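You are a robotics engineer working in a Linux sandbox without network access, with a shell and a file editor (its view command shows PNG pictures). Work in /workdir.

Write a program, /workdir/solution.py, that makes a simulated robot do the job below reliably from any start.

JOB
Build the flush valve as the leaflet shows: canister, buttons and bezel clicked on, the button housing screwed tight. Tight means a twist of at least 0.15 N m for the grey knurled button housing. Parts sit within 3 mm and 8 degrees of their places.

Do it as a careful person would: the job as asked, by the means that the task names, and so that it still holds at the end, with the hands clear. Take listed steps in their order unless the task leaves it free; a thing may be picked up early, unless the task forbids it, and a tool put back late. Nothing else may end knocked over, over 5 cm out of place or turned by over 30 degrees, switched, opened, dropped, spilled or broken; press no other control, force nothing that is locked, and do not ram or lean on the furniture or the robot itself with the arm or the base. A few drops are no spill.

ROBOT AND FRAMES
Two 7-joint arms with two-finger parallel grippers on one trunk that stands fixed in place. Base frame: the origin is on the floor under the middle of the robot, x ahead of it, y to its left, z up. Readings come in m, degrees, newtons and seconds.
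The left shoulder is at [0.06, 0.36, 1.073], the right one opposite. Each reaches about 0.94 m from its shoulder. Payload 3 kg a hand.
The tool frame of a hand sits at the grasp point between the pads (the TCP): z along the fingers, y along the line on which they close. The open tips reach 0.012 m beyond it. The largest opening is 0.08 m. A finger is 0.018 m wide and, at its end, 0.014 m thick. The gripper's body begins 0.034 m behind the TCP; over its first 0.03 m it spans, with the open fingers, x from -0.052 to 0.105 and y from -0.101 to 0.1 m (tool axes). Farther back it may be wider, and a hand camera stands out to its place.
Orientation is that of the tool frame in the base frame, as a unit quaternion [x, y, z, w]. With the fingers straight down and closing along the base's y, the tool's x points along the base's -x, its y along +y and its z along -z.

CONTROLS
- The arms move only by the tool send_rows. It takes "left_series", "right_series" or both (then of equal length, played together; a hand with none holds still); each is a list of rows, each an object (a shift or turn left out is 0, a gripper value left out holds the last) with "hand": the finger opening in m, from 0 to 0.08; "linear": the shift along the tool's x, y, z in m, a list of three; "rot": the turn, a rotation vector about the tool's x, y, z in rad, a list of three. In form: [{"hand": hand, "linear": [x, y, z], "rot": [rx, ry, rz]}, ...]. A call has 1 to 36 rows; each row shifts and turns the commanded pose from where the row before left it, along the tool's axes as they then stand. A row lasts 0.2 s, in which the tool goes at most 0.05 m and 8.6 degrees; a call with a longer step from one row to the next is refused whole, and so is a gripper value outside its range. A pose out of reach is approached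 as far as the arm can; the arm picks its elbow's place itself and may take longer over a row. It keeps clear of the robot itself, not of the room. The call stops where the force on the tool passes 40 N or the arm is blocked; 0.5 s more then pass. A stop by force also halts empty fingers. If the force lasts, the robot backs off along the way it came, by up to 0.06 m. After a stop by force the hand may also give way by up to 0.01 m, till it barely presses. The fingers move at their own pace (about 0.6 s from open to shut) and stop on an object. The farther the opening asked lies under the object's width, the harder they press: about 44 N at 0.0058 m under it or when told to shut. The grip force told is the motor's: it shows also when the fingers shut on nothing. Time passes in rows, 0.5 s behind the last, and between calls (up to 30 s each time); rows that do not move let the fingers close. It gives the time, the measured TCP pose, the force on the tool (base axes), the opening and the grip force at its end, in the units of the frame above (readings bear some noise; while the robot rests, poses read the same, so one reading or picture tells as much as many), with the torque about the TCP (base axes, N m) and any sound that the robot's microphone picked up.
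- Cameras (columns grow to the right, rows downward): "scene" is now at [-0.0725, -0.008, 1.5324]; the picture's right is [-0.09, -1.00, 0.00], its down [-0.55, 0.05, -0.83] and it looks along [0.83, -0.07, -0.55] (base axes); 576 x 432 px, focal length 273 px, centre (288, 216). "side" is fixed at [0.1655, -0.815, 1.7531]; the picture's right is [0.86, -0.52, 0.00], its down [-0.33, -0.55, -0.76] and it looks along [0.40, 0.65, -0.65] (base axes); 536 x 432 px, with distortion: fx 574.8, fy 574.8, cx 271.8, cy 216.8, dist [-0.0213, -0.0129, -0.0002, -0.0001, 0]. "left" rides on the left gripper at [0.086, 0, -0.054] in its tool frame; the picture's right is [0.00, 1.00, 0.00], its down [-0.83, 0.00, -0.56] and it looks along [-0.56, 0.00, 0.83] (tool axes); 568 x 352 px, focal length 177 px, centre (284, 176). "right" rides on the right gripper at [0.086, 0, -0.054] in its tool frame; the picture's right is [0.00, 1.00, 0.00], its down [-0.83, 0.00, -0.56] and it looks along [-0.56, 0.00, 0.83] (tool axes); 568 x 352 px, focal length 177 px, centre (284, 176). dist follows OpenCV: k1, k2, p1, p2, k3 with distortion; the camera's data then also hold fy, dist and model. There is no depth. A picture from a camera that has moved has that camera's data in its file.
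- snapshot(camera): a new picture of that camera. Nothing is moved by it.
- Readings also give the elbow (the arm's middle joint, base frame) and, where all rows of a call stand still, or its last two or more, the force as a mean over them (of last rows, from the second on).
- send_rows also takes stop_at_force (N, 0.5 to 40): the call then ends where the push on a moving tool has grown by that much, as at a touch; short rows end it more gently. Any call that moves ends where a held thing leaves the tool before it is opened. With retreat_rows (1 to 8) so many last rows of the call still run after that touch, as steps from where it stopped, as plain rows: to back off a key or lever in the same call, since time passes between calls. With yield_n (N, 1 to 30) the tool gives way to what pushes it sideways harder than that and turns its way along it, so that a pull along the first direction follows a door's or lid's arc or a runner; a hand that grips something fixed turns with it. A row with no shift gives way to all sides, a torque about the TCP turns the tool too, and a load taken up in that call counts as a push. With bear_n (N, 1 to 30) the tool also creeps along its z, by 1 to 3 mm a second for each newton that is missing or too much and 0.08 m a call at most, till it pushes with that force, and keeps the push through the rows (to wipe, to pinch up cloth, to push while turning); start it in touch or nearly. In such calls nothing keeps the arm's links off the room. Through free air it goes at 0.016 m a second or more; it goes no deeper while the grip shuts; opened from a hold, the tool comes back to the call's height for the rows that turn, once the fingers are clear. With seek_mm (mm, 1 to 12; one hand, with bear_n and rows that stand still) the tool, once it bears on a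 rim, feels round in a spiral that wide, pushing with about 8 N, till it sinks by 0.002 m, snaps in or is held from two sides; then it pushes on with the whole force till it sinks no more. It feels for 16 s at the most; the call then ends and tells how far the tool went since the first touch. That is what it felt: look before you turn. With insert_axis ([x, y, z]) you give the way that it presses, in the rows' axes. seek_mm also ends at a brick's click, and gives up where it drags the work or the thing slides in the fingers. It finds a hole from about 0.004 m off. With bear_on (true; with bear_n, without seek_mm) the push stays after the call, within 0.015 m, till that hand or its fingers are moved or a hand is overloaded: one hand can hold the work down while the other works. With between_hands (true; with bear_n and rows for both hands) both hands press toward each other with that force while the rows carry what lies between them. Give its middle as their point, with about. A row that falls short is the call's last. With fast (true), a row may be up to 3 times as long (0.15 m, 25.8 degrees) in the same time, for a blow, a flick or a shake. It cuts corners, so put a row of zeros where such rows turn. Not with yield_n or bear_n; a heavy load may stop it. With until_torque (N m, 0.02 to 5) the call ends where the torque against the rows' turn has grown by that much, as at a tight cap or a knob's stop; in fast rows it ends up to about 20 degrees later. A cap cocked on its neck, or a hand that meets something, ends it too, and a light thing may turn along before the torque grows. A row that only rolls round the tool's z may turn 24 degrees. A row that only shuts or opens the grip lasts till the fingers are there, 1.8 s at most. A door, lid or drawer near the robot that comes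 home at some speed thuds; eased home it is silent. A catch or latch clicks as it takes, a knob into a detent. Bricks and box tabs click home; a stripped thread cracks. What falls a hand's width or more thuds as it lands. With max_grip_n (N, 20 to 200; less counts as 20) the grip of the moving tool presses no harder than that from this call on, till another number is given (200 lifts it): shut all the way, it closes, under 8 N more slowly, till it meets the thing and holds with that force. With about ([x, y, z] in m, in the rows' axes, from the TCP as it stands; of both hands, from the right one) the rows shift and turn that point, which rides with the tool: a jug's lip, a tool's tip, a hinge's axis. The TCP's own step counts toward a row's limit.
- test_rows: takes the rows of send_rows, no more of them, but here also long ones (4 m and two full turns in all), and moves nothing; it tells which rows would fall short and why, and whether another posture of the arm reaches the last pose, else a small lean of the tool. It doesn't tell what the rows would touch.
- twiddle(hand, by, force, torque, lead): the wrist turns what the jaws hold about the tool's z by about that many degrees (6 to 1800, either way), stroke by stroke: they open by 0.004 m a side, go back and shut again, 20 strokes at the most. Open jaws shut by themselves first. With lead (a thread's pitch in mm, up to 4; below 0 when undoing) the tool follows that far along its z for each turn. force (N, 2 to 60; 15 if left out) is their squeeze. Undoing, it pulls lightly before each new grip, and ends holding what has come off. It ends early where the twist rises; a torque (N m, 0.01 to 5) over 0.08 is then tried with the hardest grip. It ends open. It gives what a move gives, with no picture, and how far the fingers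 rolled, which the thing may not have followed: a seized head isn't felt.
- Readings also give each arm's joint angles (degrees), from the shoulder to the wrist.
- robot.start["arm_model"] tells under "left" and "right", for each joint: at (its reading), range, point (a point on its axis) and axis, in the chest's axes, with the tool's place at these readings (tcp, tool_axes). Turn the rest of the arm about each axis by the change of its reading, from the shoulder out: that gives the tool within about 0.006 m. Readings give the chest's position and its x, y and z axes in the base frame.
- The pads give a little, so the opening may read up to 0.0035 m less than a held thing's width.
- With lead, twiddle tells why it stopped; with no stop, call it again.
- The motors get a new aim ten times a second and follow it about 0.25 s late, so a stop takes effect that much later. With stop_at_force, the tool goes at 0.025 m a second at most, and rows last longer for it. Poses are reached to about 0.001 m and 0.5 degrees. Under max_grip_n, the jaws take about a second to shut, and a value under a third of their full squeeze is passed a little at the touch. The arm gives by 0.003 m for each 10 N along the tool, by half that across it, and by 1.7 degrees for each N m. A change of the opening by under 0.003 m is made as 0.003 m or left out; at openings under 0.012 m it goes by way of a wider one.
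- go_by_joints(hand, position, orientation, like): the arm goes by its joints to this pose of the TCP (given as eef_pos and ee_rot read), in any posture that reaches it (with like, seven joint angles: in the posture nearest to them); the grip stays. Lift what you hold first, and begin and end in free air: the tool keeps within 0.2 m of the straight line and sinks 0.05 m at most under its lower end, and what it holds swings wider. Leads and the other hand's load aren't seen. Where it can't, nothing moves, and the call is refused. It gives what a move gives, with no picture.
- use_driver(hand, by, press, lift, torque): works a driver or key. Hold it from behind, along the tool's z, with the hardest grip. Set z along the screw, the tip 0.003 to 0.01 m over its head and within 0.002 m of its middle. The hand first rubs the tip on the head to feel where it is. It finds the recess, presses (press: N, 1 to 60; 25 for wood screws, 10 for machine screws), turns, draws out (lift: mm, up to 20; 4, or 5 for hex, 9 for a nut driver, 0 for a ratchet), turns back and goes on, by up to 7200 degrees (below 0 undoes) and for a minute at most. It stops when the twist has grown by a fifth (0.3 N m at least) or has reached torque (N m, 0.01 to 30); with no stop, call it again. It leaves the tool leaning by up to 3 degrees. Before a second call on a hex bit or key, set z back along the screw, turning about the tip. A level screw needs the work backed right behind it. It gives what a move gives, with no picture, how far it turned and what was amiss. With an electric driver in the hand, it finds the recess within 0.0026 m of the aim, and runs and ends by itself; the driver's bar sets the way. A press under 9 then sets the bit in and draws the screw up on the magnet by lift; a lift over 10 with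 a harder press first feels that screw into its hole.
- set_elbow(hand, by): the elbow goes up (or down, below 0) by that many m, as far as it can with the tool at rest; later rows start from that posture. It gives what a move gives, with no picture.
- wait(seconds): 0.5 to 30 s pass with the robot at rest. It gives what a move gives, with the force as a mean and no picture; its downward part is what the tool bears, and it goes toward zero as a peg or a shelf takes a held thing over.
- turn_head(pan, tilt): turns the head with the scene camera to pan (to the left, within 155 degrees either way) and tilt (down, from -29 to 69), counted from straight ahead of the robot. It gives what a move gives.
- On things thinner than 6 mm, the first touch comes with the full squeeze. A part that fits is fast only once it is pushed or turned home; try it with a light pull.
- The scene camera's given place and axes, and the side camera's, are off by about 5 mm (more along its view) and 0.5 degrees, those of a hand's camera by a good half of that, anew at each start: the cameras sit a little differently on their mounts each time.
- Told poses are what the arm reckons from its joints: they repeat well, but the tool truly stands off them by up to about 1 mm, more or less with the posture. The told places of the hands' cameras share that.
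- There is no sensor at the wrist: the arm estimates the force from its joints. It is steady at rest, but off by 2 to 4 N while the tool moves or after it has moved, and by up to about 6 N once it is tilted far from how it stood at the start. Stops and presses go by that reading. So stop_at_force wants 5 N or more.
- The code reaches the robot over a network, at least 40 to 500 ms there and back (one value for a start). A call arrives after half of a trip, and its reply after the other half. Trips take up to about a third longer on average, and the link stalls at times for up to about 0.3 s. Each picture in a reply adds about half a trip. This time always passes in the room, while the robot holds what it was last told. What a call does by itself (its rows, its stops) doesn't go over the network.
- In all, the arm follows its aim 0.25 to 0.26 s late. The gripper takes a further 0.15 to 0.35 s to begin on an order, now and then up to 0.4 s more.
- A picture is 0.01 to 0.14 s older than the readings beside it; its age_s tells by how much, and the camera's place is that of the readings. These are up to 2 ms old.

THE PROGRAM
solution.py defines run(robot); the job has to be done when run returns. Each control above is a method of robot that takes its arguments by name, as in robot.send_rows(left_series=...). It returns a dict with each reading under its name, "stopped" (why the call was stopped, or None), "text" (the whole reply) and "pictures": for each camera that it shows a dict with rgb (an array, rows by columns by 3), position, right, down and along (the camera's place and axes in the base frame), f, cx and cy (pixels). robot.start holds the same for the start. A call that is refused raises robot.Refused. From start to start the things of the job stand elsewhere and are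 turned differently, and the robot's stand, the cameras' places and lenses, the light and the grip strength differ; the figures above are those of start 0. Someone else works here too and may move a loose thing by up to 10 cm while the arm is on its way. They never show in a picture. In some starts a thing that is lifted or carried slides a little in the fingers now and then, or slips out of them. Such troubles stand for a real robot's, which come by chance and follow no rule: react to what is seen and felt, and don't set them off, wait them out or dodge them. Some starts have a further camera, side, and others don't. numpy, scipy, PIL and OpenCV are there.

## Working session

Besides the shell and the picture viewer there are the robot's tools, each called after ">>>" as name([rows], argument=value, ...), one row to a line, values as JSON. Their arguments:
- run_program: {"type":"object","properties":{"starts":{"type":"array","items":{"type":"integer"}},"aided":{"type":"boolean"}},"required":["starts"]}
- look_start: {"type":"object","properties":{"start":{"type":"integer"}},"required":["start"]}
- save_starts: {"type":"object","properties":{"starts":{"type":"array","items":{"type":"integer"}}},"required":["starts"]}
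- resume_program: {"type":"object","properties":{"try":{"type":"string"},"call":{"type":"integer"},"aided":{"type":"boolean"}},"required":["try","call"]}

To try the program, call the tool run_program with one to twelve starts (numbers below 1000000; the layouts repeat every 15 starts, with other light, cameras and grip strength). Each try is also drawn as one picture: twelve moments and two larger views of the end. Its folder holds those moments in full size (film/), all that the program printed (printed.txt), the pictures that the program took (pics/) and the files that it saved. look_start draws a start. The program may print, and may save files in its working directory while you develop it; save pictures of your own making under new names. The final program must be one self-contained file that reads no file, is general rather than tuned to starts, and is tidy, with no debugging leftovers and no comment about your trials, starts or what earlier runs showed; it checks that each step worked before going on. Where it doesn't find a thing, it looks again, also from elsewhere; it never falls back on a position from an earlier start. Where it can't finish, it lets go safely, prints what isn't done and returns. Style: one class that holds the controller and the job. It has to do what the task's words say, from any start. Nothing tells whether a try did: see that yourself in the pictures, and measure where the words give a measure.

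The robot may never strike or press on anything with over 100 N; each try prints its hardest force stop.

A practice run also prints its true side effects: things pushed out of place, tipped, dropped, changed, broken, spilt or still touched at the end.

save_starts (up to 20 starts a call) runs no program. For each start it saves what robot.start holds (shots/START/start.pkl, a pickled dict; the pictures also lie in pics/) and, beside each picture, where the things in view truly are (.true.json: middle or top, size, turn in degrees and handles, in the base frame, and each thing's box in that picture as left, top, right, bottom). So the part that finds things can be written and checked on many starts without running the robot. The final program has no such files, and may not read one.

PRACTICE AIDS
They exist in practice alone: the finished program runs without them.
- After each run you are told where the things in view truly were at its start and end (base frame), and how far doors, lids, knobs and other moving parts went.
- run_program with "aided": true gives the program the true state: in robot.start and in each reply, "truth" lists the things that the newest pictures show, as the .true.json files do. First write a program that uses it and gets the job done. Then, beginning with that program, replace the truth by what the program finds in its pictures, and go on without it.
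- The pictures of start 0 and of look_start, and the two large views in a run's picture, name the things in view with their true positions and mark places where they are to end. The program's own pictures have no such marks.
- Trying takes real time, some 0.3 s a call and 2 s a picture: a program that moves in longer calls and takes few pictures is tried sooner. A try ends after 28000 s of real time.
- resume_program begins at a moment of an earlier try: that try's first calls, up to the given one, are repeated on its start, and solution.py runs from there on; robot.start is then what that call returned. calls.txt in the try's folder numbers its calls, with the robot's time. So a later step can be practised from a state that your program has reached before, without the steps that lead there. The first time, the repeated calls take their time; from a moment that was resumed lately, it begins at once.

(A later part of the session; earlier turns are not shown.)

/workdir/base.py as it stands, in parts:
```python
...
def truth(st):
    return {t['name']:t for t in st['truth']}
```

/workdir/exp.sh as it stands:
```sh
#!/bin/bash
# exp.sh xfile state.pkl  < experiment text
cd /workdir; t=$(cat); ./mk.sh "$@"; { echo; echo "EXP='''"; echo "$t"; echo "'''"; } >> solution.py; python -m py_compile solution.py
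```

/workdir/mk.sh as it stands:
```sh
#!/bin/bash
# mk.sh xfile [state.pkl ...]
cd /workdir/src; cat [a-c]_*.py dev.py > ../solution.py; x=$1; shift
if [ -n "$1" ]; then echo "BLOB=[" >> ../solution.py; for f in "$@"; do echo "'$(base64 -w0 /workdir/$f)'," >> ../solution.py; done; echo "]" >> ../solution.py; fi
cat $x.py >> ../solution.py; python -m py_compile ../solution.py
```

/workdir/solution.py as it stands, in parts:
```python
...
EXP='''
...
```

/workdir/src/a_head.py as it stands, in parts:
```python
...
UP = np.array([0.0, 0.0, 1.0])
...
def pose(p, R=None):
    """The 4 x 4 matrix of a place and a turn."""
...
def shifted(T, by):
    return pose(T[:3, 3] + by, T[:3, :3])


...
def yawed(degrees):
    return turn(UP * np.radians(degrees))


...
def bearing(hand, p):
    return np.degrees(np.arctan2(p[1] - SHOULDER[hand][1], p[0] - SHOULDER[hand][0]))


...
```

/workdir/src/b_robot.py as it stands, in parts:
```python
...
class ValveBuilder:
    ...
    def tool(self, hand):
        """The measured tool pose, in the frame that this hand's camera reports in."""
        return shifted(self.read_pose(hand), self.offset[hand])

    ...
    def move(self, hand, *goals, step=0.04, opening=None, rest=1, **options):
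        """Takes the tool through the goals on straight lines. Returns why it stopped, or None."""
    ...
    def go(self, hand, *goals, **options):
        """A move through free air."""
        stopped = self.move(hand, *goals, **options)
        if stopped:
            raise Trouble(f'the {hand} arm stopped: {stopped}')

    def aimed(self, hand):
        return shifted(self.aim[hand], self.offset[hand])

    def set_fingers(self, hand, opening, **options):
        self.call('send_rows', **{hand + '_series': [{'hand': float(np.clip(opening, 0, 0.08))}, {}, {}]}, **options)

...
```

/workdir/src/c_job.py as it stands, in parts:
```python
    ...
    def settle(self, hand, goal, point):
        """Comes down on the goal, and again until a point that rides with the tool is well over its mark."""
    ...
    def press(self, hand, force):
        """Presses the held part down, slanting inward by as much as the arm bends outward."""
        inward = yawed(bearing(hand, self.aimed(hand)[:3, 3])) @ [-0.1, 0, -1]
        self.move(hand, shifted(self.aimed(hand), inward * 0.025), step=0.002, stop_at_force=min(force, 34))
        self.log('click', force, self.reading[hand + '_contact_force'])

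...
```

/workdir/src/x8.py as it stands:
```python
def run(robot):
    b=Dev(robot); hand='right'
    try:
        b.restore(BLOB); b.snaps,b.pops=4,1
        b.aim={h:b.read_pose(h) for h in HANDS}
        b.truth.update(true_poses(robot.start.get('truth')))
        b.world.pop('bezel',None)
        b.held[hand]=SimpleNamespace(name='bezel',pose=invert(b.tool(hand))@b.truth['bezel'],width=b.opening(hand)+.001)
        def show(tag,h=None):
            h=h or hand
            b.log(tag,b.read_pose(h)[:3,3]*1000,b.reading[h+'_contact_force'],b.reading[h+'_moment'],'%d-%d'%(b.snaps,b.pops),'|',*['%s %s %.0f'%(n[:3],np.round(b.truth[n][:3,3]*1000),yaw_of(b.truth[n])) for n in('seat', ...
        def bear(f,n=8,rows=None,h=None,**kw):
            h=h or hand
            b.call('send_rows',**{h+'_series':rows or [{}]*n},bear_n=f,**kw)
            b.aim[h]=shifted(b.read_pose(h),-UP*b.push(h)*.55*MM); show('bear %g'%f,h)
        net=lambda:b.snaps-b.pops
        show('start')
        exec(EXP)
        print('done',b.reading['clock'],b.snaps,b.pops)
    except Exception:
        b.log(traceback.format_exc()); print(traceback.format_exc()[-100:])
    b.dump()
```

```bash
cd /workdir; cat $(ls -d runs/* | tail -1)/log.txt | cut -c1-250; for r in runs/02[4578]_start147; do echo $r; grep -v settle $r/log.txt | cut -c1-220; done
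```

```text
[465 864s] start [727.8   2.2 920.8] [-1.1, -1.4, 5.9] [0.06, 0.05, -0.09] 4-1 | sea [727.   2. 740.] -126 can [726.   2. 776.] -129 bra [711. -22. 861.] 56 bez [727.   2. 896.] -124
[466 866s]   >> stopped in row 9 (right hand): the force on the tool changed by as muc {'heard': 'snap, pop'}
[466 866s] click 18 [-0.2, -0.8, 3.6]
[466 866s] press [728.    2.2 921. ] [-0.2, -0.8, 3.6] [-0.01, 0.14, -0.13] 5-2 | sea [727.   2. 740.] -126 can [727.   2. 777.] -129 bra [711. -22. 862.] 56 bez [727.   2. 896.] -124
[467 868s] bear 25 [729.    2.5 919.4] [-4.9, -3.4, 24.2] [-0.09, 0.29, -0.13] 5-2 | sea [727.   2. 740.] -126 can [728.   2. 776.] -129 bra [712. -22. 861.] 56 bez [728.   2. 895.] -124
[468 871s] bear 4 [729.2   2.5 919.6] [0.2, 0.5, 3.3] [0.14, -0.13, -0.13] 5-2 | sea [727.   2. 740.] -126 can [728.   2. 776.] -129 bra [712. -22. 861.] 56 bez [728.   2. 895.] -124
[469 873s] bear 4 [729.3   2.9 919.6] [-0.6, -0.9, 4.8] [0.03, -0.09, -0.09] 5-2 | sea [727.   2. 740.] -126 can [728.   2. 776.] -129 bra [712. -21. 861.] 56 bez [728.   3. 895.] -124
[470 874s] bear 4 [728.5   2.3 919.6] [-0.1, 0.7, 3.6] [0.12, -0.09, -0.09] 5-2 | sea [727.   2. 740.] -126 can [727.   2. 776.] -129 bra [712. -22. 861.] 56 bez [728.   2. 895.] -124
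[471 876s] bear 4 [729.5   2.3 919.7] [-1.4, 0.0, 4.2] [0.12, 0.0, -0.11] 5-2 | sea [727.   2. 740.] -126 can [728.   2. 776.] -129 bra [712. -22. 861.] 56 bez [729.   2. 895.] -124
[472 877s] bear 4 [729.    2.2 919.6] [-0.4, 0.5, 4.3] [0.07, -0.04, -0.05] 5-2 | sea [727.   2. 740.] -126 can [728.   2. 776.] -129 bra [712. -22. 861.] 56 bez [728.   2. 895.] -124
[473 879s] bear 4 [729.6   3.7 920. ] [-0.2, -1.6, 4.1] [-0.26, 0.06, -0.14] 5-2 | sea [727.   2. 740.] -126 can [728.   3. 776.] -129 bra [712. -21. 861.] 56 bez [729.   3. 895.] -124
[474 880s] bear 4 [727.7   1.7 919.6] [0.6, -0.3, 3.6] [0.22, -0.11, -0.13] 5-2 | sea [727.   2. 740.] -126 can [727.   2. 776.] -129 bra [711. -22. 861.] 56 bez [727.   2. 895.] -124
[475 882s] bear 4 [729.7   1.8 919.8] [-1.9, 0.4, 5.0] [0.14, 0.18, -0.14] 5-2 | sea [727.   2. 740.] -126 can [727.   2. 776.] -129 bra [712. -22. 861.] 56 bez [729.   2. 895.] -124
[476 883s] bear 4 [729.4   2.3 919.6] [-0.5, -0.5, 4.8] [0.09, -0.12, -0.06] 5-2 | sea [727.   2. 740.] -126 can [728.   2. 776.] -129 bra [712. -22. 861.] 56 bez [728.   2. 895.] -124
[477 884s] bear 4 [729.8   3.8 919.8] [0.1, -2.8, 4.2] [-0.12, -0.16, -0.05] 5-2 | sea [727.   2. 740.] -126 can [728.   3. 776.] -129 bra [713. -21. 861.] 56 bez [729.   4. 895.] -124
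[478 886s] bear 4 [725.9   1.6 919.6] [1.7, 1.8, 5.4] [0.24, -0.07, -0.11] 5-2 | sea [727.   2. 740.] -126 can [725.   2. 776.] -129 bra [709. -23. 861.] 56 bez [725.   2. 895.] -124
[479 888s] bear 4 [730.4   0.7 919.9] [-2.7, -1.0, 3.7] [0.18, 0.22, -0.06] 5-2 | sea [727.   2. 740.] -126 can [728.   0. 776.] -129 bra [713. -24. 861.] 56 bez [729.   1. 895.] -124
[480 889s] bear 4 [729.    1.4 919.9] [0.8, -2.0, 4.7] [0.11, 0.1, -0.08] 5-2 | sea [727.   2. 740.] -126 can [728.   1. 776.] -129 bra [712. -23. 861.] 56 bez [728.   1. 895.] -124
[483 893s] let go [728.4   1.6 960.1] [0.2, -0.8, -1.5] [0.14, 0.05, -0.09] 5-2 | sea [727.   2. 740.] -126 can [727.   2. 777.] -128 bra [711. -22. 862.] 56 bez [727.   2. 896.] -124
runs/024_start147
[502 1164s] ===== again bezel right
[508 1173s]     fit ['seat', 'washer', 'tube', 'float', 'ring', 'canister', 'pipe', 'brace', 'housing', 'green rod', 'blue rod', 'small button', 'large button', 'bezel']  3 d [ 0.2  -0.08  0.49] r [ 0.   -0.   -0.24] sha
[508 1173s]     fit ['bezel']  3 d [ 0.02 -0.14  0.06] r [ 0.   -0.    0.92] share 0.74
[512 1182s] grip 54.4 43.4 [3.2, 0.4, -0.9]
[513 1185s]   >> stopped in row 8 (right hand): the force on the tool changed by as muc 
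[513 1185s] click 20 [2.5, -0.1, 1.8]
[515 1188s] ===== again bezel right
[521 1200s]     fit ['seat', 'washer', 'tube', 'float', 'ring', 'canister', 'pipe', 'brace', 'housing', 'green rod', 'blue rod', 'small button', 'large button', 'bezel']  3 d [-0.06  0.02  0.31] r [ 0.   -0.   -0.02] sha
[521 1200s]     fit ['bezel']  3 d [-0.43 -0.28  0.15] r [-0.   -0.    1.04] share 0.77
[527 1213s] grip 53.400000000000006 43.7 [3.9, -0.7, 0.0]
[528 1216s]   >> stopped in row 10 (right hand): the force on the tool changed by as mu 
[528 1216s] click 25 [2.1, 0.7, 1.3]
[530 1220s] ===== again bezel right
[536 1231s]     fit ['seat', 'washer', 'tube', 'float', 'ring', 'canister', 'pipe', 'brace', 'housing', 'green rod', 'blue rod', 'small button', 'large button', 'bezel']  3 d [-0.26 -0.06 -0.47] r [0.   0.   0.23] share 
[536 1231s]     fit ['bezel']  3 d [-0.02 -0.04  0.09] r [-0.   -0.   -0.03] share 0.69
[541 1241s] grip 53.900000000000006 43.9 [2.2, 0.9, 1.0]
[542 1245s]   >> stopped in row 12 (right hand): the force on the tool changed by as mu 
[542 1245s] click 30 [3.5, -0.9, 1.9]
[544 1249s] ===== again bezel left
[551 1265s]     fit ['seat', 'washer', 'tube', 'float', 'ring', 'canister', 'pipe', 'brace', 'housing', 'green rod', 'blue rod', 'small button', 'large button', 'bezel']  3 d [ 0.21 -0.22 -0.02] r [-0.    0.   -0.16] sha
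[551 1265s]     fit ['bezel']  3 d [-0.34 -0.1   0.17] r [-0.    0.    0.04] share 0.79
[557 1279s] grip 54.4 44.2 [0.4, 0.9, 1.6]
[558 1282s]   >> stopped in row 13 (left hand): the force on the tool changed by as muc 
[558 1282s] click 35 [0.2, 0.6, 6.9]
[561 1288s] ===== again bezel right
[568 1305s]     fit ['seat', 'washer', 'tube', 'float', 'ring', 'canister', 'pipe', 'brace', 'housing', 'green rod', 'blue rod', 'small button', 'large button', 'bezel']  3 d [-0.04  0.37 -0.05] r [ 0.   -0.    0.25] sha
[568 1305s]     fit ['seat', 'washer', 'tube', 'float', 'ring', 'canister', 'pipe', 'brace', 'housing', 'green rod', 'blue rod', 'small button', 'large button', 'bezel']  3 d [-0.42 -0.19 -0.  ] r [ 0.   -0.    0.17] sha
[568 1305s]     fit ['seat', 'washer', 'tube', 'float', 'ring', 'canister', 'pipe', 'brace', 'housing', 'green rod', 'blue rod', 'small button', 'large button', 'bezel']  3 d [-0.27  0.14 -0.  ] r [0.   0.   0.57] share 
[568 1305s]     fit ['seat', 'washer', 'tube', 'float', 'ring', 'canister', 'pipe', 'brace', 'housing', 'green rod', 'blue rod', 'small button', 'large button', 'bezel']  3 d [-0.38  0.39 -0.  ] r [ 0.   -0.    1.11] sha
[568 1305s]     fit ['seat', 'washer', 'tube', 'float', 'ring', 'canister', 'pipe', 'brace', 'housing', 'green rod', 'blue rod', 'small button', 'large button', 'bezel']  3 d [-0.15  0.52 -0.  ] r [ 0.   -0.    0.28] sha
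[568 1305s]     fit ['seat', 'washer', 'tube', 'float', 'ring', 'canister', 'pipe', 'brace', 'housing', 'green rod', 'blue rod', 'small button', 'large button', 'bezel']  3 d [ 0.04  0.73 -0.  ] r [ 0.   -0.    0.03] sha
[568 1305s]     fit ['seat', 'washer', 'tube', 'float', 'ring', 'canister', 'pipe', 'brace', 'housing', 'green rod', 'blue rod', 'small button', 'large button', 'bezel']  0 d [0. 0. 0.] r [0. 0. 0.] share 0.00
[568 1305s]     fit ['seat', 'washer', 'tube', 'float', 'ring', 'canister', 'pipe', 'brace', 'housing', 'green rod', 'blue rod', 'small button', 'large button', 'bezel']  0 d [0. 0. 0.] r [0. 0. 0.] share 0.00
[568 1305s]     fit ['seat', 'washer', 'tube', 'float', 'ring', 'canister', 'pipe', 'brace', 'housing', 'green rod', 'blue rod', 'small button', 'large button', 'bezel']  3 d [ 0.14 -0.08 -0.  ] r [ 0.    0.   -0.01] sha
[568 1305s]     fit ['seat', 'washer', 'tube', 'float', 'ring', 'canister', 'pipe', 'brace', 'housing', 'green rod', 'blue rod', 'small button', 'large button', 'bezel']  3 d [ 0.14  0.18 -0.  ] r [-0.    0.   -0.28] sha
[568 1305s]     fit ['seat', 'washer', 'tube', 'float', 'ring', 'canister', 'pipe', 'brace', 'housing', 'green rod', 'blue rod', 'small button', 'large button', 'bezel']  3 d [ 0.66 -0.46  0.  ] r [-0.    0.    0.71] sha
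[568 1305s]     fit ['seat', 'washer', 'tube', 'float', 'ring', 'canister', 'pipe', 'brace', 'housing', 'green rod', 'blue rod', 'small button', 'large button', 'bezel']  3 d [ 0.13  0.34 -0.  ] r [ 0.    0.   -0.15] sha
[568 1305s]     fit ['seat', 'washer', 'tube', 'float', 'ring', 'canister', 'pipe', 'brace', 'housing', 'green rod', 'blue rod', 'small button', 'large button', 'bezel']  3 d [ 0.09 -0.23 -0.  ] r [-0.   0.   0.4] share 
[568 1305s]     fit ['seat', 'washer', 'tube', 'float', 'ring', 'canister', 'pipe', 'brace', 'housing', 'green rod', 'blue rod', 'small button', 'large button', 'bezel']  3 d [-0.11 -0.04  0.  ] r [-0.    0.    0.45] sha
[568 1305s]     fit ['seat', 'washer', 'tube', 'float', 'ring', 'canister', 'pipe', 'brace', 'housing', 'green rod', 'blue rod', 'small button', 'large button', 'bezel']  3 d [ 0.12  0.13 -0.39] r [0.   0.   0.23] share 
[568 1305s]     fit ['bezel']  3 d [-0.07 -0.14 -0.16] r [-0.    0.    1.07] share 0.63
[572 1320s] grip 53.400000000000006 43.8 [1.0, -0.4, 0.9]
[573 1323s]   >> stopped in row 14 (right hand): the force on the tool changed by as mu 
[573 1323s] click 40 [1.2, -1.3, 5.0]
[576 1329s] ===== again bezel left
[583 1344s]     fit ['seat', 'washer', 'tube', 'float', 'ring', 'canister', 'pipe', 'brace', 'housing', 'green rod', 'blue rod', 'small button', 'large button', 'bezel']  3 d [-0.22 -0.07  0.11] r [0.   0.   0.62] share 
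[583 1344s]     fit ['bezel']  3 d [-0.07 -0.21 -0.05] r [-0.   0.   0.7] share 0.64
[587 1352s] grip 53.6 44.0 [0.8, -0.5, -0.9]
[588 1356s]   >> stopped in row 14 (left hand): the force on the tool changed by as muc 
[588 1356s] click 45 [2.7, 0.1, 3.0]
[590 1360s] ===== again bezel right
[597 1376s]     fit ['seat', 'washer', 'tube', 'float', 'ring', 'canister', 'pipe', 'brace', 'housing', 'green rod', 'blue rod', 'small button', 'large button', 'bezel']  3 d [-0.19  0.47  0.22] r [-0.    0.   -0.03] sha
[597 1376s]     fit ['bezel']  3 d [-0.19  0.11  0.15] r [-0.   -0.   -0.62] share 0.49
[602 1387s] grip 54.4 44.1 [2.6, -0.3, 0.6]
[603 1390s]   >> stopped in row 14 (right hand): the force on the tool changed by as mu 
[603 1390s] click 50 [1.5, -2.0, 5.1]
[606 1397s] ===== again bezel left
[613 1413s]     fit ['seat', 'washer', 'tube', 'float', 'ring', 'canister', 'pipe', 'brace', 'housing', 'green rod', 'blue rod', 'small button', 'large button', 'bezel']  3 d [-0.22 -0.02  0.61] r [ 0.  0. -0.] share 0.5
[613 1413s]     fit ['bezel']  3 d [-0.1  -0.25  0.17] r [0.   0.   0.44] share 0.68
[618 1424s] grip 54.4 44.2 [-0.8, 0.8, -0.8]
[619 1428s]   >> stopped in row 13 (left hand): the force on the tool changed by as muc 
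[619 1428s] click 55 [-1.6, 0.2, 1.6]
[621 1432s] Traceback (most recent call last):
  File "solution.py", line 1526, in run
    b.persist(b.press_home,'bezel'); b.tr('bezel','canister','seat')
    ~~~~~~~~~^^^^^^^^^^^^^^^^^^^^^^
  File "solution.py", line 1435, in persist
    raise Trouble(f'giving up on the {name}')
<run_path>.Trouble: giving up on the bezel

runs/025_start147
[500 1160s] nudge 0.8 0 [1.8, -0.4, 6.0]
[500 1160s] truth canister [711.  20. 777.] yaw -130.0 tilt 0.0; seat [709.8  20.1 740. ] yaw -126.0 tilt 0.0;
[501 1161s] nudge 0.8 90 [3.2, -1.1, 8.5]
[501 1161s] truth canister [711.  20. 777.] yaw -130.0 tilt 0.0; seat [709.8  20.1 740. ] yaw -126.0 tilt 0.0;
[502 1163s] nudge 0.8 180 [2.6, -1.3, 9.9]
[502 1163s] truth canister [711.  20. 777.] yaw -130.0 tilt 0.0; seat [709.8  20.1 740. ] yaw -126.0 tilt 0.0;
[503 1164s] nudge 0.8 270 [1.3, -0.1, 12.0]
[503 1164s] truth canister [711.  20. 777.] yaw -130.0 tilt 0.0; seat [709.8  20.1 740. ] yaw -126.0 tilt 0.0;
[504 1166s] nudge 1.6 0 [2.5, -0.6, 14.7]
[504 1166s] truth canister [711.  20. 777.] yaw -130.0 tilt 0.0; seat [709.8  20.1 740. ] yaw -126.0 tilt 0.0;
[505 1168s] nudge 1.6 90 [4.9, 0.4, 15.1]
[505 1168s] truth canister [711.  20. 777.] yaw -130.0 tilt 0.0; seat [709.8  20.1 740. ] yaw -126.0 tilt 0.0;
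[506 1169s] nudge 1.6 180 [4.5, 1.8, 16.9]
[506 1169s] truth canister [710.  20. 777.] yaw -130.0 tilt 0.0; seat [709.8  20.1 740. ] yaw -126.0 tilt 0.0;
[507 1171s] nudge 1.6 270 [1.4, 1.1, 19.2]
[507 1171s] truth canister [711.  20. 776.] yaw -130.0 tilt 0.0; seat [709.8  20.1 740. ] yaw -126.0 tilt 0.0;
[508 1173s] truth canister [711.  19. 777.] yaw -130.0 tilt 0.0; seat [709.8  20.1 740. ] yaw -126.0 tilt 0.0;
[509 1174s]   >> stopped in row 4 (right hand): the force on the tool changed by as muc 
[509 1174s] down [1.3, 0.9, 1.6]
[509 1174s] truth canister [711.  19. 776.] yaw -130.0 tilt 0.0; seat [709.8  20.1 740. ] yaw -126.0 tilt 0.0;
[510 1178s]   >> stopped in row 11 (right hand): the force on the tool changed by as mu 
[510 1178s] click 28 [2.1, 0.6, 2.6]
[510 1178s] truth canister [711.  19. 776.] yaw -130.0 tilt 0.0; seat [710.8  20.1 740. ] yaw -126.0 tilt 0.0;
[511 1180s] truth canister [710.  19. 780.] yaw -130.0 tilt 0.0; seat [710.8  20.1 740. ] yaw -126.0 tilt 0.0;
[512 1182s] down [1.6, -0.7, 5.2]
[512 1182s] truth canister [711.  19. 777.] yaw -130.0 tilt 0.0; seat [709.8  20.1 740. ] yaw -126.0 tilt 0.0;
[513 1185s]   >> stopped in row 12 (right hand): the force on the tool changed by as mu 
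[513 1185s] click 28 [2.4, -1.2, 3.7]
[513 1185s] truth canister [711.  19. 777.] yaw -130.0 tilt 0.0; seat [711.  20. 740.] yaw -127.0 tilt 0.0;
[514 1188s] truth canister [708.  18. 786.] yaw -131.0 tilt 0.0; seat [710.  19. 740.] yaw -127.0 tilt 0.0;
[515 1190s] down [0.4, -1.0, 4.5]
[515 1190s] truth canister [711.  19. 777.] yaw -131.0 tilt 0.0; seat [710.2  18.8 740. ] yaw -128.0 tilt 0.0;
[516 1194s]   >> stopped in row 11 (right hand): the force on the tool changed by as mu 
[516 1194s] click 28 [1.7, 1.7, 4.3]
[516 1194s] truth canister [711.  19. 777.] yaw -132.0 tilt 0.0; seat [710.2  18.8 740. ] yaw -128.0 tilt 0.0;
runs/027_start147
[500 1160s] bear10 [710.8  20.  920.5] [2.4, -0.2, 9.9] [0.1, 0.12, -0.03] | sea [710.  20. 740.] -126/0 can [711.  20. 777.] -130/0 bra [691.   0. 862.] -136/0
[501 1162s] bear20 [711.2  20.  920.2] [1.5, -0.4, 19.3] [0.03, 0.28, -0.02] | sea [710.  20. 740.] -126/0 can [711.  20. 777.] -130/0 bra [691.   0. 862.] -136/0
[502 1165s] bear30 [711.6  20.2 919.4] [-4.0, -3.3, 29.7] [0.04, 0.32, -0.02] | sea [711.  20. 740.] -126/0 can [711.  20. 776.] -130/0 bra [691.   0. 861.] -136/0
[503 1167s] bear30 [711.9  20.3 919.3] [-3.8, -3.8, 31.1] [0.09, 0.35, -0.01] | sea [711.  20. 740.] -126/0 can [711.  20. 776.] -130/0 bra [691.   0. 861.] -136/0
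[504 1169s] rock0 [711.9  20.4 919.2] [-2.1, -2.4, 28.5] [0.1, 0.2, -0.09] | sea [711.  20. 740.] -127/0 can [711.  20. 776.] -130/0 bra [692.   0. 861.] -136/0
[505 1172s] rock1 [711.8  20.4 919. ] [-1.0, -3.5, 29.2] [0.13, 0.36, -0.13] | sea [711.  20. 740.] -127/0 can [712.  20. 776.] -130/0 bra [692.   0. 861.] -137/0
[506 1174s] yaw [712.1  19.8 918.9] [3.4, -2.6, 13.6] [0.35, 0.32, -0.04] | sea [711.  20. 740.] -127/0 can [712.  20. 776.] -128/0 bra [693.  -1. 861.] -134/0
[507 1176s] bear [712.2  20.1 918.8] [-0.8, -5.4, 29.4] [0.24, 0.38, 0.02] | sea [711.  20. 740.] -127/0 can [712.  20. 776.] -128/0 bra [693.  -1. 861.] -134/0
[508 1178s] yaw [712.2  20.2 918.7] [3.8, -0.9, 13.3] [0.14, 0.2, -0.03] | sea [711.  20. 740.] -127/0 can [713.  20. 776.] -126/0 bra [694.  -1. 861.] -133/0
[509 1180s] bear [712.5  20.3 918.6] [-2.2, -3.6, 31.0] [0.08, 0.36, 0.05] | sea [711.  20. 740.] -127/0 can [713.  20. 776.] -126/0 bra [694.  -1. 861.] -133/0
[510 1182s] yaw [712.1  20.3 918.6] [5.4, 0.2, 14.3] [-0.07, 0.25, -0.14] | sea [711.  20. 740.] -127/0 can [712.  20. 776.] -125/0 bra [694.  -1. 861.] -132/0
[511 1184s] bear [712.3  20.5 918.4] [0.0, -4.3, 30.3] [-0.05, 0.32, -0.04] | sea [711.  21. 740.] -127/0 can [713.  21. 776.] -125/0 bra [694.  -1. 861.] -132/0
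[515 1192s] released [710.3  19.5 963.9] [3.0, 0.8, -0.7] [0.0, 0.35, -0.07] | sea [711.  21. 740.] -127/0 can [710.  20. 776.] -126/0 bra [691.  -2. 861.] -132/0
runs/028_start147
[503 1166s] centred [711.   19.5 926.2] [2.1, -0.3, -0.6] [0.12, 0.28, 0.07] | sea [710.  19. 740.] -127 can [712.  20. 783.] -130 bra [691.   0. 867.] -136 pip [673. -25. 825.] -7
[504 1169s] down [710.2  19.6 920.5] [1.5, -0.7, 2.9] [0.13, 0.32, 0.02] | sea [710.  19. 740.] -127 can [710.  19. 777.] -130 bra [690.  -1. 862.] -137 pip [673. -24. 825.] -7
[505 1172s]   >> stopped in row 13 (right hand): the force on the tool changed by as mu 
[505 1172s] click 34 [0.7, -0.2, 3.2]
[505 1172s] press [711.3  19.4 920.2] [0.7, -0.2, 3.2] [0.08, 0.31, -0.04] | sea [710.  19. 740.] -127 can [711.  19. 777.] -130 bra [691.  -1. 862.] -137 pip [673. -24. 825.] -7
[509 1181s] centred [711.1  18.4 925.5] [3.2, 0.4, -1.0] [0.12, 0.35, 0.02] | sea [710.  19. 740.] -127 can [710.  18. 782.] -130 bra [690.  -2. 867.] -137 pip [673. -25. 825.] -7
[510 1183s] undragged [710.   17.8 925.2] [3.0, 1.3, -1.9] [0.03, 0.44, -0.1] | sea [710.  19. 740.] -127 can [709.  18. 782.] -121 bra [693.  -5. 867.] -127 pip [676. -28. 824.] -7
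[512 1187s] centred [710.3  18.2 925.2] [2.0, 0.7, -2.3] [0.0, 0.2, 0.0] | sea [710.  19. 740.] -127 can [710.  18. 782.] -121 bra [693.  -5. 867.] -127 pip [676. -28. 824.] -7
[513 1189s] down [710.5  18.7 920.1] [1.0, -1.7, 3.2] [0.23, 0.21, -0.02] | sea [710.  19. 740.] -127 can [711.  19. 777.] -121 bra [694.  -4. 862.] -128 pip [676. -28. 824.] -7
[514 1192s]   >> stopped in row 9 (right hand): the force on the tool changed by as muc 
[514 1192s] click 30 [2.5, 0.2, 1.4]
[514 1192s] press [710.4  18.3 918.5] [2.5, 0.2, 1.4] [0.07, 0.22, -0.05] | sea [710.  19. 740.] -127 can [711.  19. 776.] -121 bra [694.  -5. 861.] -128 pip [676. -28. 824.] -7
[517 1199s] centred [710.5  18.2 945.4] [4.0, -0.3, 0.1] [0.18, 0.43, -0.01] | sea [710.  19. 740.] -127 can [711.  18. 803.] -121 bra [694.  -5. 888.] -128 pip [676. -28. 824.] -7
[519 1204s] centred [710.3  18.5 925.4] [3.3, 1.1, -1.1] [-0.09, 0.37, 0.05] | sea [710.  19. 740.] -127 can [710.  19. 782.] -121 bra [693.  -4. 867.] -127 pip [676. -28. 824.] -7
[520 1206s] down [710.9  19.1 919.7] [2.5, 0.5, 3.1] [0.17, 0.4, -0.07] | sea [710.  19. 740.] -127 can [710.  19. 777.] -121 bra [694.  -4. 862.] -128 pip [676. -28. 824.] -7
[521 1209s]   >> stopped in row 9 (right hand): the force on the tool changed by as muc 
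[521 1209s] click 30 [0.5, 0.1, 2.2]
[521 1209s] press [711.1  19.  919.3] [0.5, 0.1, 2.2] [0.06, 0.21, -0.08] | sea [710.  19. 740.] -127 can [711.  19. 777.] -122 bra [694.  -4. 862.] -128 pip [676. -28. 824.] -7
[523 1214s] released [710.6  18.7 958.3] [2.7, -1.6, 1.0] [0.25, 0.42, -0.25] | sea [710.  19. 740.] -127 can [710.  19. 777.] -122 bra [693.  -4. 862.] -128 pip [676. -28. 824.] -7
[528 1224s] centred [710.7  18.1 955.1] [3.2, 0.4, 1.4] [-0.02, 0.28, -0.04] | sea [710.  19. 740.] -127 can [710.  19. 777.] -122 bra [693.  -4. 862.] -128 pip [676. -28. 824.] -7
[529 1226s]   >> stopped in row 7 (right hand): the force on the tool changed by as muc 
[529 1226s] touch [711.8  18.1 947.7] [3.1, 0.1, 2.4] [0.06, 0.47, -0.1] | sea [710.  19. 740.] -127 can [710.  19. 777.] -122 bra [693.  -4. 862.] -128 pip [676. -28. 824.] -7
[530 1230s]   >> stopped in row 14 (right hand): the force on the tool changed by as mu {'heard': 'snap'}
[530 1230s] click 32 [2.9, -0.6, 4.4]
[530 1230s] poke [712.4  18.6 946.4] [2.9, -0.6, 4.4] [0.18, 0.31, 0.03] | sea [710.  19. 740.] -127 can [710.  19. 776.] -122 bra [693.  -4. 861.] -129 pip [676. -28. 824.] -7
[531 1232s] end [709.8  18.3 954.3] [3.1, 0.0, -0.1] [0.13, 0.33, -0.16] | sea [710.  19. 740.] -127 can [710.  19. 776.] -122 bra [693.  -4. 861.] -129 pip [676. -28. 824.] -7
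```

```bash
cd /workdir && python - <<'EOF'
s=open('src/x8.py').read()
s=s.replace("        show('start')\n","""        G0=b.tool(hand)
        def at(z,d=(0,0)):
            return pose([b.truth['canister'][0,3]+d[0],b.truth['canister'][1,3]+d[1],z],G0[:3,:3])
        def opened(z=.96,w=.066):
            b.held[hand]=None; b.set_fingers(hand,w); b.go(hand,at(z),step=.01,rest=2)
        def regrip():
            b.set_fingers(hand,.066); b.go(hand,at(.96),rest=2); b.settle(hand,at(.92),np.zeros(3)); b.set_fingers(hand,0); show('gripped')
        def poke(f,w=0,step=.002,d=(0,0),slant=.1):
            b.go(hand,at(.96),opening=w,rest=4); b.settle(hand,at(.952,d),np.zeros(3))
            b.move(hand,at(.935,d),step=.002,stop_at_force=6); show('touch')
            inward = yawed(bearing(hand, b.aimed(hand)[:3, 3])) @ [-slant, 0, -1]
            b.move(hand, shifted(b.aimed(hand), inward * 0.028), step=step, stop_at_force=f); show('poke %g'%f)
            b.go(hand,at(.96),step=.01,rest=2); show('up')
        def lift(dz,n=1):
            for k in range(n): b.move(hand,shifted(b.aimed(hand),UP*dz),step=.003,rest=3); show('lift')
        def down():
            b.move(hand,shifted(b.aimed(hand),-UP*.04),step=.002,stop_at_force=6); show('down')
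        show('start')
""")
s=s.replace("exec(EXP)","exec(EXP,{**globals(),**locals()})")
open('src/x8.py','w').write(s)
EOF
./exp.sh x8 runs/033_start174/state_465.pkl <<'EOF'
b.press(hand,21); show('press')
lift(.001,8)
down(); opened(); show('open')
if net()<4: poke(32)
if net()<4: poke(32)
EOF
```

```text
(no output)
```

>>> resume_program(try="033_start174", call=488, aided=true)

```text
start 174: the program ran to its end; ended at 883 s after 12 calls; force stops 0; side effects: none; picture: runs/039_start174/film.png
truly, at the start (base frame, m): valve seat middle [0.757, -0.013, 0.782], turned -127.0 degrees; red seal washer middle [0.84, -0.189, 0.761], turned -57.0 degrees; black piston tube middle [0.84, 0.133, 0.792], turned -67.0 degrees; yellow float middle [0.75, 0.149, 0.756], turned -76.0 degrees; steel weight ring middle [0.654, 0.12, 0.745], turned -124.0 degrees; white overflow pipe middle [0.915, -0.307, 0.81], turned -57.0 degrees; orange pipe brace middle [0.688, 0.266, 0.745], turned -55.0 degrees; blue push rod middle [0.869, -0.235, 0.763], turned -57.0 degrees; green push rod middle [0.891, -0.269, 0.763], turned -57.0 degrees; blue valve canister middle [0.813, 0.276, 0.796], turned -104.0 degrees; grey knurled button housing middle [0.571, 0.259, 0.76], turned -79.0 degrees; large flush button middle [0.627, -0.104, 0.749], turned -65.0 degrees; small flush button middle [0.724, -0.154, 0.749], turned -85.0 degrees; chrome button bezel middle [0.633, -0.206, 0.756], turned -111.0 degrees; valve parts board middle [0.877, -0.248, 0.755], turned -57.0 degrees
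truly, at the end (base frame, m): valve seat middle [0.718, -0.01, 0.782], turned -126.0 degrees; white overflow pipe middle [0.693, -0.045, 0.824], turned -24.0 degrees; orange pipe brace middle [0.711, -0.023, 0.866], turned 56.0 degrees; blue valve canister middle [0.727, 0.001, 0.832], turned -129.0 degrees; grey knurled button housing middle [0.727, 0.001, 0.891], turned -122.0 degrees; large flush button middle [0.732, 0.009, 0.925], turned -58.0 degrees; small flush button middle [0.72, -0.01, 0.925], turned -116.0 degrees; chrome button bezel middle [0.727, 0.001, 0.912], turned -124.0 degrees; leaflet middle [1.036, 0.126, 0.873], turned -101.0 degrees; valve parts board middle [0.878, -0.248, 0.755], turned -57.0 degrees
done 882.6 5 1
```

```bash
cd /workdir; grep -v settle $(ls -d runs/* | tail -1)/log.txt | cut -c1-250
```

```text
[465 864s] start [727.8   2.2 920.8] [-1.1, -1.4, 5.9] [0.06, 0.05, -0.09] 4-1 | sea [727.   2. 740.] -126 can [726.   2. 776.] -129 bra [711. -22. 861.] 56 bez [727.   2. 896.] -124
[466 866s]   >> stopped in row 10 (right hand): the force on the tool changed by as mu {'heard': 'snap'}
[466 866s] click 21 [-0.9, -1.9, 1.8]
[466 866s] press [727.8   1.8 919.6] [-0.9, -1.9, 1.8] [0.17, 0.12, -0.12] 5-1 | sea [727.   2. 740.] -126 can [727.   2. 776.] -129 bra [711. -22. 861.] 56 bez [727.   2. 895.] -124
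[467 868s] lift [728.2   1.8 919.7] [-0.2, -0.3, 0.3] [0.09, -0.04, -0.08] 5-1 | sea [727.   2. 740.] -126 can [727.   2. 776.] -129 bra [711. -22. 861.] 56 bez [727.   2. 895.] -124
[468 869s] lift [728.3   1.9 919.7] [0.4, -0.5, -2.3] [0.06, -0.03, -0.1] 5-1 | sea [727.   2. 740.] -126 can [727.   2. 776.] -129 bra [711. -22. 861.] 56 bez [727.   2. 895.] -124
[469 870s] lift [728.5   2.1 919.8] [0.7, -0.6, -5.3] [0.05, 0.03, -0.1] 5-1 | sea [727.   2. 740.] -126 can [727.   2. 776.] -129 bra [712. -22. 861.] 56 bez [727.   2. 895.] -124
[470 872s] lift [728.5   1.9 920.9] [0.1, -1.0, -6.1] [0.09, -0.01, -0.06] 5-1 | sea [727.   2. 741.] -126 can [727.   2. 777.] -129 bra [712. -22. 862.] 56 bez [728.   2. 896.] -124
[471 873s] lift [728.7   2.2 922. ] [-0.8, -1.8, -6.3] [0.17, -0.11, -0.04] 5-1 | sea [727.   2. 742.] -126 can [727.   2. 778.] -129 bra [712. -22. 863.] 56 bez [728.   2. 897.] -124
[472 874s] lift [728.7   2.2 922.9] [-0.2, -1.0, -6.7] [0.13, -0.06, 0.02] 5-1 | sea [727.   2. 743.] -126 can [727.   2. 779.] -129 bra [712. -22. 864.] 56 bez [728.   2. 898.] -124
[473 876s] lift [729.    2.3 924. ] [0.2, -0.5, -6.8] [0.02, 0.02, -0.03] 5-1 | sea [727.   2. 744.] -126 can [728.   2. 780.] -129 bra [712. -22. 865.] 56 bez [728.   2. 899.] -124
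[474 877s] lift [728.2   2.3 925.2] [0.2, -0.6, -6.2] [0.08, -0.04, -0.05] 5-1 | sea [727.   2. 745.] -126 can [727.   2. 781.] -129 bra [711. -22. 866.] 56 bez [727.   2. 900.] -124
[475 879s]   >> stopped in row 8 (right hand): the force on the tool changed by as muc 
[475 879s] down [728.5   1.8 919.8] [-0.7, -1.3, -1.9] [0.01, -0.07, 0.0] 5-1 | sea [727.   2. 740.] -126 can [727.   1. 776.] -129 bra [711. -23. 861.] 56 bez [727.   2. 895.] -124
[477 883s] open [727.8   0.7 960.7] [0.1, -0.4, -0.8] [-0.02, -0.06, -0.09] 5-1 | sea [727.   2. 740.] -126 can [727.   1. 776.] -129 bra [711. -23. 861.] 56 bez [727.   1. 895.] -124
```

```bash
cd /workdir && ./exp.sh x8 runs/033_start174/state_465.pkl <<'EOF'
b.press(hand,18); show('press')
opened(); show('open')
if net()<4: poke(32)
if net()<4: poke(32)
if net()<4:
    regrip(); lift(.005); down(); opened(); show('open'); poke(32)
if net()<4:
    regrip(); lift(.015); down(); opened(); show('open'); poke(32)
if net()<4:
    regrip(); lift(.028); down(); opened(); show('open'); poke(32)
EOF
```

```text
(no output)
```

>>> resume_program(try="033_start174", call=488, aided=true)

```text
start 174: the program ran to its end; ended at 869 s after 3 calls; force stops 0; side effects: none; picture: runs/040_start174/film.png
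truly, at the start (base frame, m): valve seat middle [0.757, -0.013, 0.782], turned -127.0 degrees; red seal washer middle [0.84, -0.189, 0.761], turned -57.0 degrees; black piston tube middle [0.84, 0.133, 0.792], turned -67.0 degrees; yellow float middle [0.75, 0.149, 0.756], turned -76.0 degrees; steel weight ring middle [0.654, 0.12, 0.745], turned -124.0 degrees; white overflow pipe middle [0.915, -0.307, 0.81], turned -57.0 degrees; orange pipe brace middle [0.688, 0.266, 0.745], turned -55.0 degrees; blue push rod middle [0.869, -0.235, 0.763], turned -57.0 degrees; green push rod middle [0.891, -0.269, 0.763], turned -57.0 degrees; blue valve canister middle [0.813, 0.276, 0.796], turned -104.0 degrees; grey knurled button housing middle [0.571, 0.259, 0.76], turned -79.0 degrees; large flush button middle [0.627, -0.104, 0.749], turned -65.0 degrees; small flush button middle [0.724, -0.154, 0.749], turned -85.0 degrees; chrome button bezel middle [0.633, -0.206, 0.756], turned -111.0 degrees; valve parts board middle [0.877, -0.248, 0.755], turned -57.0 degrees
truly, at the end (base frame, m): valve seat middle [0.718, -0.01, 0.782], turned -126.0 degrees; white overflow pipe middle [0.693, -0.045, 0.825], turned -24.0 degrees; orange pipe brace middle [0.712, -0.022, 0.866], turned 56.0 degrees; blue valve canister middle [0.728, 0.002, 0.832], turned -129.0 degrees; grey knurled button housing middle [0.728, 0.002, 0.891], turned -122.0 degrees; large flush button middle [0.733, 0.01, 0.925], turned -57.0 degrees; small flush button middle [0.721, -0.009, 0.925], turned -117.0 degrees; chrome button bezel middle [0.728, 0.002, 0.912], turned -124.0 degrees; leaflet middle [1.036, 0.126, 0.873], turned -101.0 degrees; valve parts board middle [0.878, -0.248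, 0.755], turned -57.0 degrees
done 869.3 5 1
```

```bash
cd /workdir; grep -v settle $(ls -d runs/* | tail -1)/log.txt | cut -c1-250
```

```text
[465 864s] start [727.8   2.2 920.8] [-1.1, -1.4, 5.9] [0.06, 0.05, -0.09] 4-1 | sea [727.   2. 740.] -126 can [726.   2. 776.] -129 bra [711. -22. 861.] 56 bez [727.   2. 896.] -124
[466 866s]   >> stopped in row 9 (right hand): the force on the tool changed by as muc {'heard': 'snap'}
[466 866s] click 18 [0.5, -0.5, 0.0]
[466 866s] press [728.6   1.8 919.6] [0.5, -0.5, 0.0] [-0.01, 0.06, -0.12] 5-1 | sea [727.   2. 740.] -126 can [728.   2. 776.] -129 bra [712. -22. 861.] 56 bez [728.   2. 895.] -124
[468 869s] open [728.4   2.2 959.9] [-0.4, -1.1, -0.7] [0.05, -0.02, -0.03] 5-1 | sea [727.   2. 740.] -126 can [728.   2. 776.] -129 bra [712. -22. 861.] 56 bez [728.   2. 895.] -124
```

```bash
cd /workdir && ./exp.sh x8 runs/033_start174/state_465.pkl <<'EOF'
for k in range(14):
    b.press(hand,18+k%3); show('press')
    if net()<4: break
if net()==4:
    lift(.003); 
    b.move(hand,shifted(b.aimed(hand),-UP*.008+[.004,0,0]),step=.002,rest=2); show('side')
    lift(.009); down()
opened(); show('open')
if net()<4: poke(32)
if net()<4: poke(32)
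if net()<4:
    regrip(); lift(.005); down(); opened(); show('open'); poke(32)
if net()<4:
    regrip(); lift(.015); down(); opened(); show('open'); poke(32)
if net()<4:
    regrip(); lift(.028); down(); opened(); show('open'); poke(32)
EOF
```

```text
(no output)
```

>>> resume_program(try="033_start174", call=488, aided=true)

```text
start 174: the program ran to its end; ended at 906 s after 20 calls; force stops 0; side effects: none; picture: runs/041_start174/film.png
truly, at the start (base frame, m): valve seat middle [0.757, -0.013, 0.782], turned -127.0 degrees; red seal washer middle [0.84, -0.189, 0.761], turned -57.0 degrees; black piston tube middle [0.84, 0.133, 0.792], turned -67.0 degrees; yellow float middle [0.75, 0.149, 0.756], turned -76.0 degrees; steel weight ring middle [0.654, 0.12, 0.745], turned -124.0 degrees; white overflow pipe middle [0.915, -0.307, 0.81], turned -57.0 degrees; orange pipe brace middle [0.688, 0.266, 0.745], turned -55.0 degrees; blue push rod middle [0.869, -0.235, 0.763], turned -57.0 degrees; green push rod middle [0.891, -0.269, 0.763], turned -57.0 degrees; blue valve canister middle [0.813, 0.276, 0.796], turned -104.0 degrees; grey knurled button housing middle [0.571, 0.259, 0.76], turned -79.0 degrees; large flush button middle [0.627, -0.104, 0.749], turned -65.0 degrees; small flush button middle [0.724, -0.154, 0.749], turned -85.0 degrees; chrome button bezel middle [0.633, -0.206, 0.756], turned -111.0 degrees; valve parts board middle [0.877, -0.248, 0.755], turned -57.0 degrees
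truly, at the end (base frame, m): valve seat middle [0.721, -0.011, 0.782], turned -126.0 degrees; white overflow pipe middle [0.696, -0.046, 0.825], turned -24.0 degrees; orange pipe brace middle [0.715, -0.023, 0.866], turned 56.0 degrees; blue valve canister middle [0.73, 0.001, 0.832], turned -129.0 degrees; grey knurled button housing middle [0.73, 0.001, 0.891], turned -122.0 degrees; large flush button middle [0.735, 0.009, 0.925], turned -68.0 degrees; small flush button middle [0.723, -0.011, 0.925], turned -136.0 degrees; chrome button bezel middle [0.73, 0.001, 0.912], turned -124.0 degrees; leaflet middle [1.036, 0.126, 0.873], turned -101.0 degrees; valve parts board middle [0.878, -0.248, 0.755], turned -57.0 degrees
done 905.6 5 1
```

```bash
cd /workdir; grep -v "settle\|click" $(ls -d runs/* | tail -1)/log.txt | cut -c1-250
```

```text
[465 864s] start [727.8   2.2 920.8] [-1.1, -1.4, 5.9] [0.06, 0.05, -0.09] 4-1 | sea [727.   2. 740.] -126 can [726.   2. 776.] -129 bra [711. -22. 861.] 56 bez [727.   2. 896.] -124
[466 866s]   >> stopped in row 9 (right hand): the force on the tool changed by as muc {'heard': 'snap'}
[466 866s] press [728.6   1.8 919.6] [0.5, -0.5, 0.0] [-0.01, 0.06, -0.12] 5-1 | sea [727.   2. 740.] -126 can [728.   2. 776.] -129 bra [712. -22. 861.] 56 bez [728.   2. 895.] -124
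[467 868s]   >> stopped in row 8 (right hand): the force on the tool changed by as muc 
[467 868s] press [728.6   1.8 919.6] [0.9, -0.9, -0.2] [0.0, 0.03, -0.04] 5-1 | sea [727.   2. 740.] -126 can [728.   2. 776.] -129 bra [712. -22. 861.] 56 bez [728.   2. 895.] -124
[468 871s]   >> stopped in row 10 (right hand): the force on the tool changed by as mu 
[468 871s] press [728.6   1.8 919.6] [-0.1, -1.0, -0.6] [0.09, -0.04, -0.05] 5-1 | sea [727.   2. 740.] -126 can [728.   2. 776.] -129 bra [712. -22. 861.] 56 bez [728.   2. 895.] -124
[469 873s]   >> stopped in row 8 (right hand): the force on the tool changed by as muc 
[469 873s] press [728.7   1.9 919.6] [-0.2, -1.2, 0.0] [0.08, -0.02, -0.11] 5-1 | sea [727.   2. 740.] -126 can [728.   2. 776.] -129 bra [712. -22. 861.] 56 bez [728.   2. 895.] -124
[470 875s]   >> stopped in row 8 (right hand): the force on the tool changed by as muc 
[470 875s] press [728.8   1.9 919.6] [-0.9, -1.4, 1.0] [0.01, -0.04, -0.15] 5-1 | sea [727.   2. 740.] -126 can [728.   2. 776.] -129 bra [712. -22. 861.] 56 bez [728.   2. 895.] -124
[471 877s]   >> stopped in row 9 (right hand): the force on the tool changed by as muc 
[471 877s] press [728.7   1.9 919.6] [0.8, -1.0, 0.3] [0.07, 0.0, -0.14] 5-1 | sea [727.   2. 740.] -126 can [728.   2. 776.] -129 bra [712. -22. 861.] 56 bez [728.   2. 895.] -124
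[472 879s]   >> stopped in row 8 (right hand): the force on the tool changed by as muc 
[472 879s] press [728.9   1.9 919.6] [-0.2, -0.7, -0.4] [0.08, -0.27, -0.12] 5-1 | sea [727.   2. 740.] -126 can [728.   2. 776.] -129 bra [712. -22. 861.] 56 bez [728.   2. 895.] -124
[473 882s]   >> stopped in row 9 (right hand): the force on the tool changed by as muc 
[473 882s] press [728.9   1.9 919.6] [-0.4, -1.8, -0.2] [0.19, -0.2, -0.09] 5-1 | sea [727.   2. 740.] -126 can [728.   2. 776.] -129 bra [712. -22. 861.] 56 bez [728.   2. 895.] -124
[474 884s]   >> stopped in row 9 (right hand): the force on the tool changed by as muc 
[474 884s] press [728.6   1.9 919.6] [-0.1, -1.3, -0.3] [0.14, -0.06, -0.05] 5-1 | sea [727.   2. 740.] -126 can [728.   2. 776.] -129 bra [712. -22. 861.] 56 bez [728.   2. 895.] -124
[475 886s]   >> stopped in row 8 (right hand): the force on the tool changed by as muc 
[475 886s] press [728.7   1.9 919.6] [1.0, -1.5, 0.2] [0.16, 0.09, -0.01] 5-1 | sea [727.   2. 740.] -126 can [728.   2. 776.] -129 bra [712. -22. 861.] 56 bez [728.   2. 895.] -124
[476 888s]   >> stopped in row 8 (right hand): the force on the tool changed by as muc 
[476 888s] press [728.9   1.8 919.6] [-0.3, -0.8, 0.4] [0.09, -0.04, -0.05] 5-1 | sea [727.   2. 740.] -126 can [728.   2. 776.] -129 bra [712. -22. 861.] 56 bez [728.   2. 895.] -124
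[477 891s]   >> stopped in row 9 (right hand): the force on the tool changed by as muc 
[477 891s] press [728.8   1.7 919.6] [0.2, 0.1, 0.3] [0.01, -0.04, -0.08] 5-1 | sea [727.   2. 740.] -126 can [728.   2. 776.] -129 bra [712. -22. 861.] 56 bez [728.   2. 895.] -124
[478 893s]   >> stopped in row 8 (right hand): the force on the tool changed by as muc 
[478 893s] press [728.8   1.8 919.6] [0.5, -0.8, -0.8] [0.15, -0.05, -0.03] 5-1 | sea [727.   2. 740.] -126 can [728.   2. 776.] -129 bra [712. -22. 861.] 56 bez [728.   2. 895.] -124
[479 895s]   >> stopped in row 8 (right hand): the force on the tool changed by as muc 
[479 895s] press [728.8   1.7 919.6] [1.6, 0.2, 0.3] [-0.02, 0.07, 0.0] 5-1 | sea [727.   2. 740.] -126 can [728.   2. 776.] -129 bra [712. -22. 861.] 56 bez [728.   2. 895.] -124
[480 897s] lift [728.8   1.9 920.1] [0.0, -0.6, -6.3] [0.13, -0.04, 0.08] 5-1 | sea [726.   1. 740.] -126 can [727.   1. 776.] -129 bra [712. -23. 861.] 56 bez [728.   2. 895.] -124
[481 899s] side [731.9   2.2 920.4] [-5.7, -3.4, 8.1] [0.23, 0.41, 0.11] 5-1 | sea [727.   1. 740.] -126 can [729.   1. 776.] -129 bra [714. -23. 861.] 56 bez [731.   2. 895.] -124
[482 901s] lift [733.    1.9 921.1] [-0.3, -0.5, -6.4] [0.03, -0.04, 0.03] 5-1 | sea [730.   1. 741.] -126 can [731.   1. 777.] -129 bra [716. -23. 862.] 56 bez [732.   2. 896.] -124
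[483 902s]   >> stopped in row 6 (right hand): the force on the tool changed by as muc 
[483 902s] down [732.8   1.8 920. ] [0.0, -0.3, -0.8] [-0.04, 0.06, -0.02] 5-1 | sea [730.   1. 740.] -126 can [731.   1. 776.] -129 bra [716. -23. 861.] 56 bez [732.   2. 895.] -124
[485 906s] open [730.3   1.6 960.8] [1.0, -1.2, -1.6] [0.07, 0.14, 0.0] 5-1 | sea [730.   1. 740.] -126 can [730.   1. 776.] -129 bra [715. -23. 861.] 56 bez [730.   1. 895.] -124
```

```bash
cd /workdir && python - <<'EOF'
s=open('src/x8.py').read()
s=s.replace("        G0=b.tool(hand)\n","        show('start'); exec(PRE); G0=b.tool(hand)\n").replace("        show('start')\n        exec","        exec")
s="PRE='''b.press(hand,18); show('press')'''\n"+s
open('src/x8.py','w').write(s)
EOF
./exp.sh x8 runs/033_start174/state_465.pkl <<'EOF'
opened(); show('open')
if net()<4: poke(32)
if net()<4: poke(32)
if net()<4:
    regrip(); lift(.005); down(); opened(); show('open'); poke(32)
if net()<4:
    regrip(); lift(.015); down(); opened(); show('open'); poke(32)
if net()<4:
    regrip(); lift(.028); down(); opened(); show('open'); poke(32)
EOF
```

```text
(no output)
```

>>> resume_program(try="033_start174", call=488, aided=true)

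```text
start 174: the program ran to its end; ended at 882 s after 9 calls; force stops 0; side effects: none; picture: runs/042_start174/film.png
truly, at the start (base frame, m): valve seat middle [0.757, -0.013, 0.782], turned -127.0 degrees; red seal washer middle [0.84, -0.189, 0.761], turned -57.0 degrees; black piston tube middle [0.84, 0.133, 0.792], turned -67.0 degrees; yellow float middle [0.75, 0.149, 0.756], turned -76.0 degrees; steel weight ring middle [0.654, 0.12, 0.745], turned -124.0 degrees; white overflow pipe middle [0.915, -0.307, 0.81], turned -57.0 degrees; orange pipe brace middle [0.688, 0.266, 0.745], turned -55.0 degrees; blue push rod middle [0.869, -0.235, 0.763], turned -57.0 degrees; green push rod middle [0.891, -0.269, 0.763], turned -57.0 degrees; blue valve canister middle [0.813, 0.276, 0.796], turned -104.0 degrees; grey knurled button housing middle [0.571, 0.259, 0.76], turned -79.0 degrees; large flush button middle [0.627, -0.104, 0.749], turned -65.0 degrees; small flush button middle [0.724, -0.154, 0.749], turned -85.0 degrees; chrome button bezel middle [0.633, -0.206, 0.756], turned -111.0 degrees; valve parts board middle [0.877, -0.248, 0.755], turned -57.0 degrees
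truly, at the end (base frame, m): valve seat middle [0.718, -0.01, 0.782], turned -126.0 degrees; white overflow pipe middle [0.693, -0.045, 0.824], turned -24.0 degrees; orange pipe brace middle [0.711, -0.022, 0.866], turned 56.0 degrees; blue valve canister middle [0.727, 0.002, 0.832], turned -129.0 degrees; grey knurled button housing middle [0.727, 0.002, 0.891], turned -122.0 degrees; large flush button middle [0.732, 0.01, 0.925], turned -57.0 degrees; small flush button middle [0.719, -0.009, 0.925], turned -116.0 degrees; chrome button bezel middle [0.727, 0.002, 0.912], turned -125.0 degrees; leaflet middle [1.036, 0.126, 0.873], turned -101.0 degrees; valve parts board middle [0.878, -0.248, 0.755], turned -57.0 degrees
done 881.7 6 2
```

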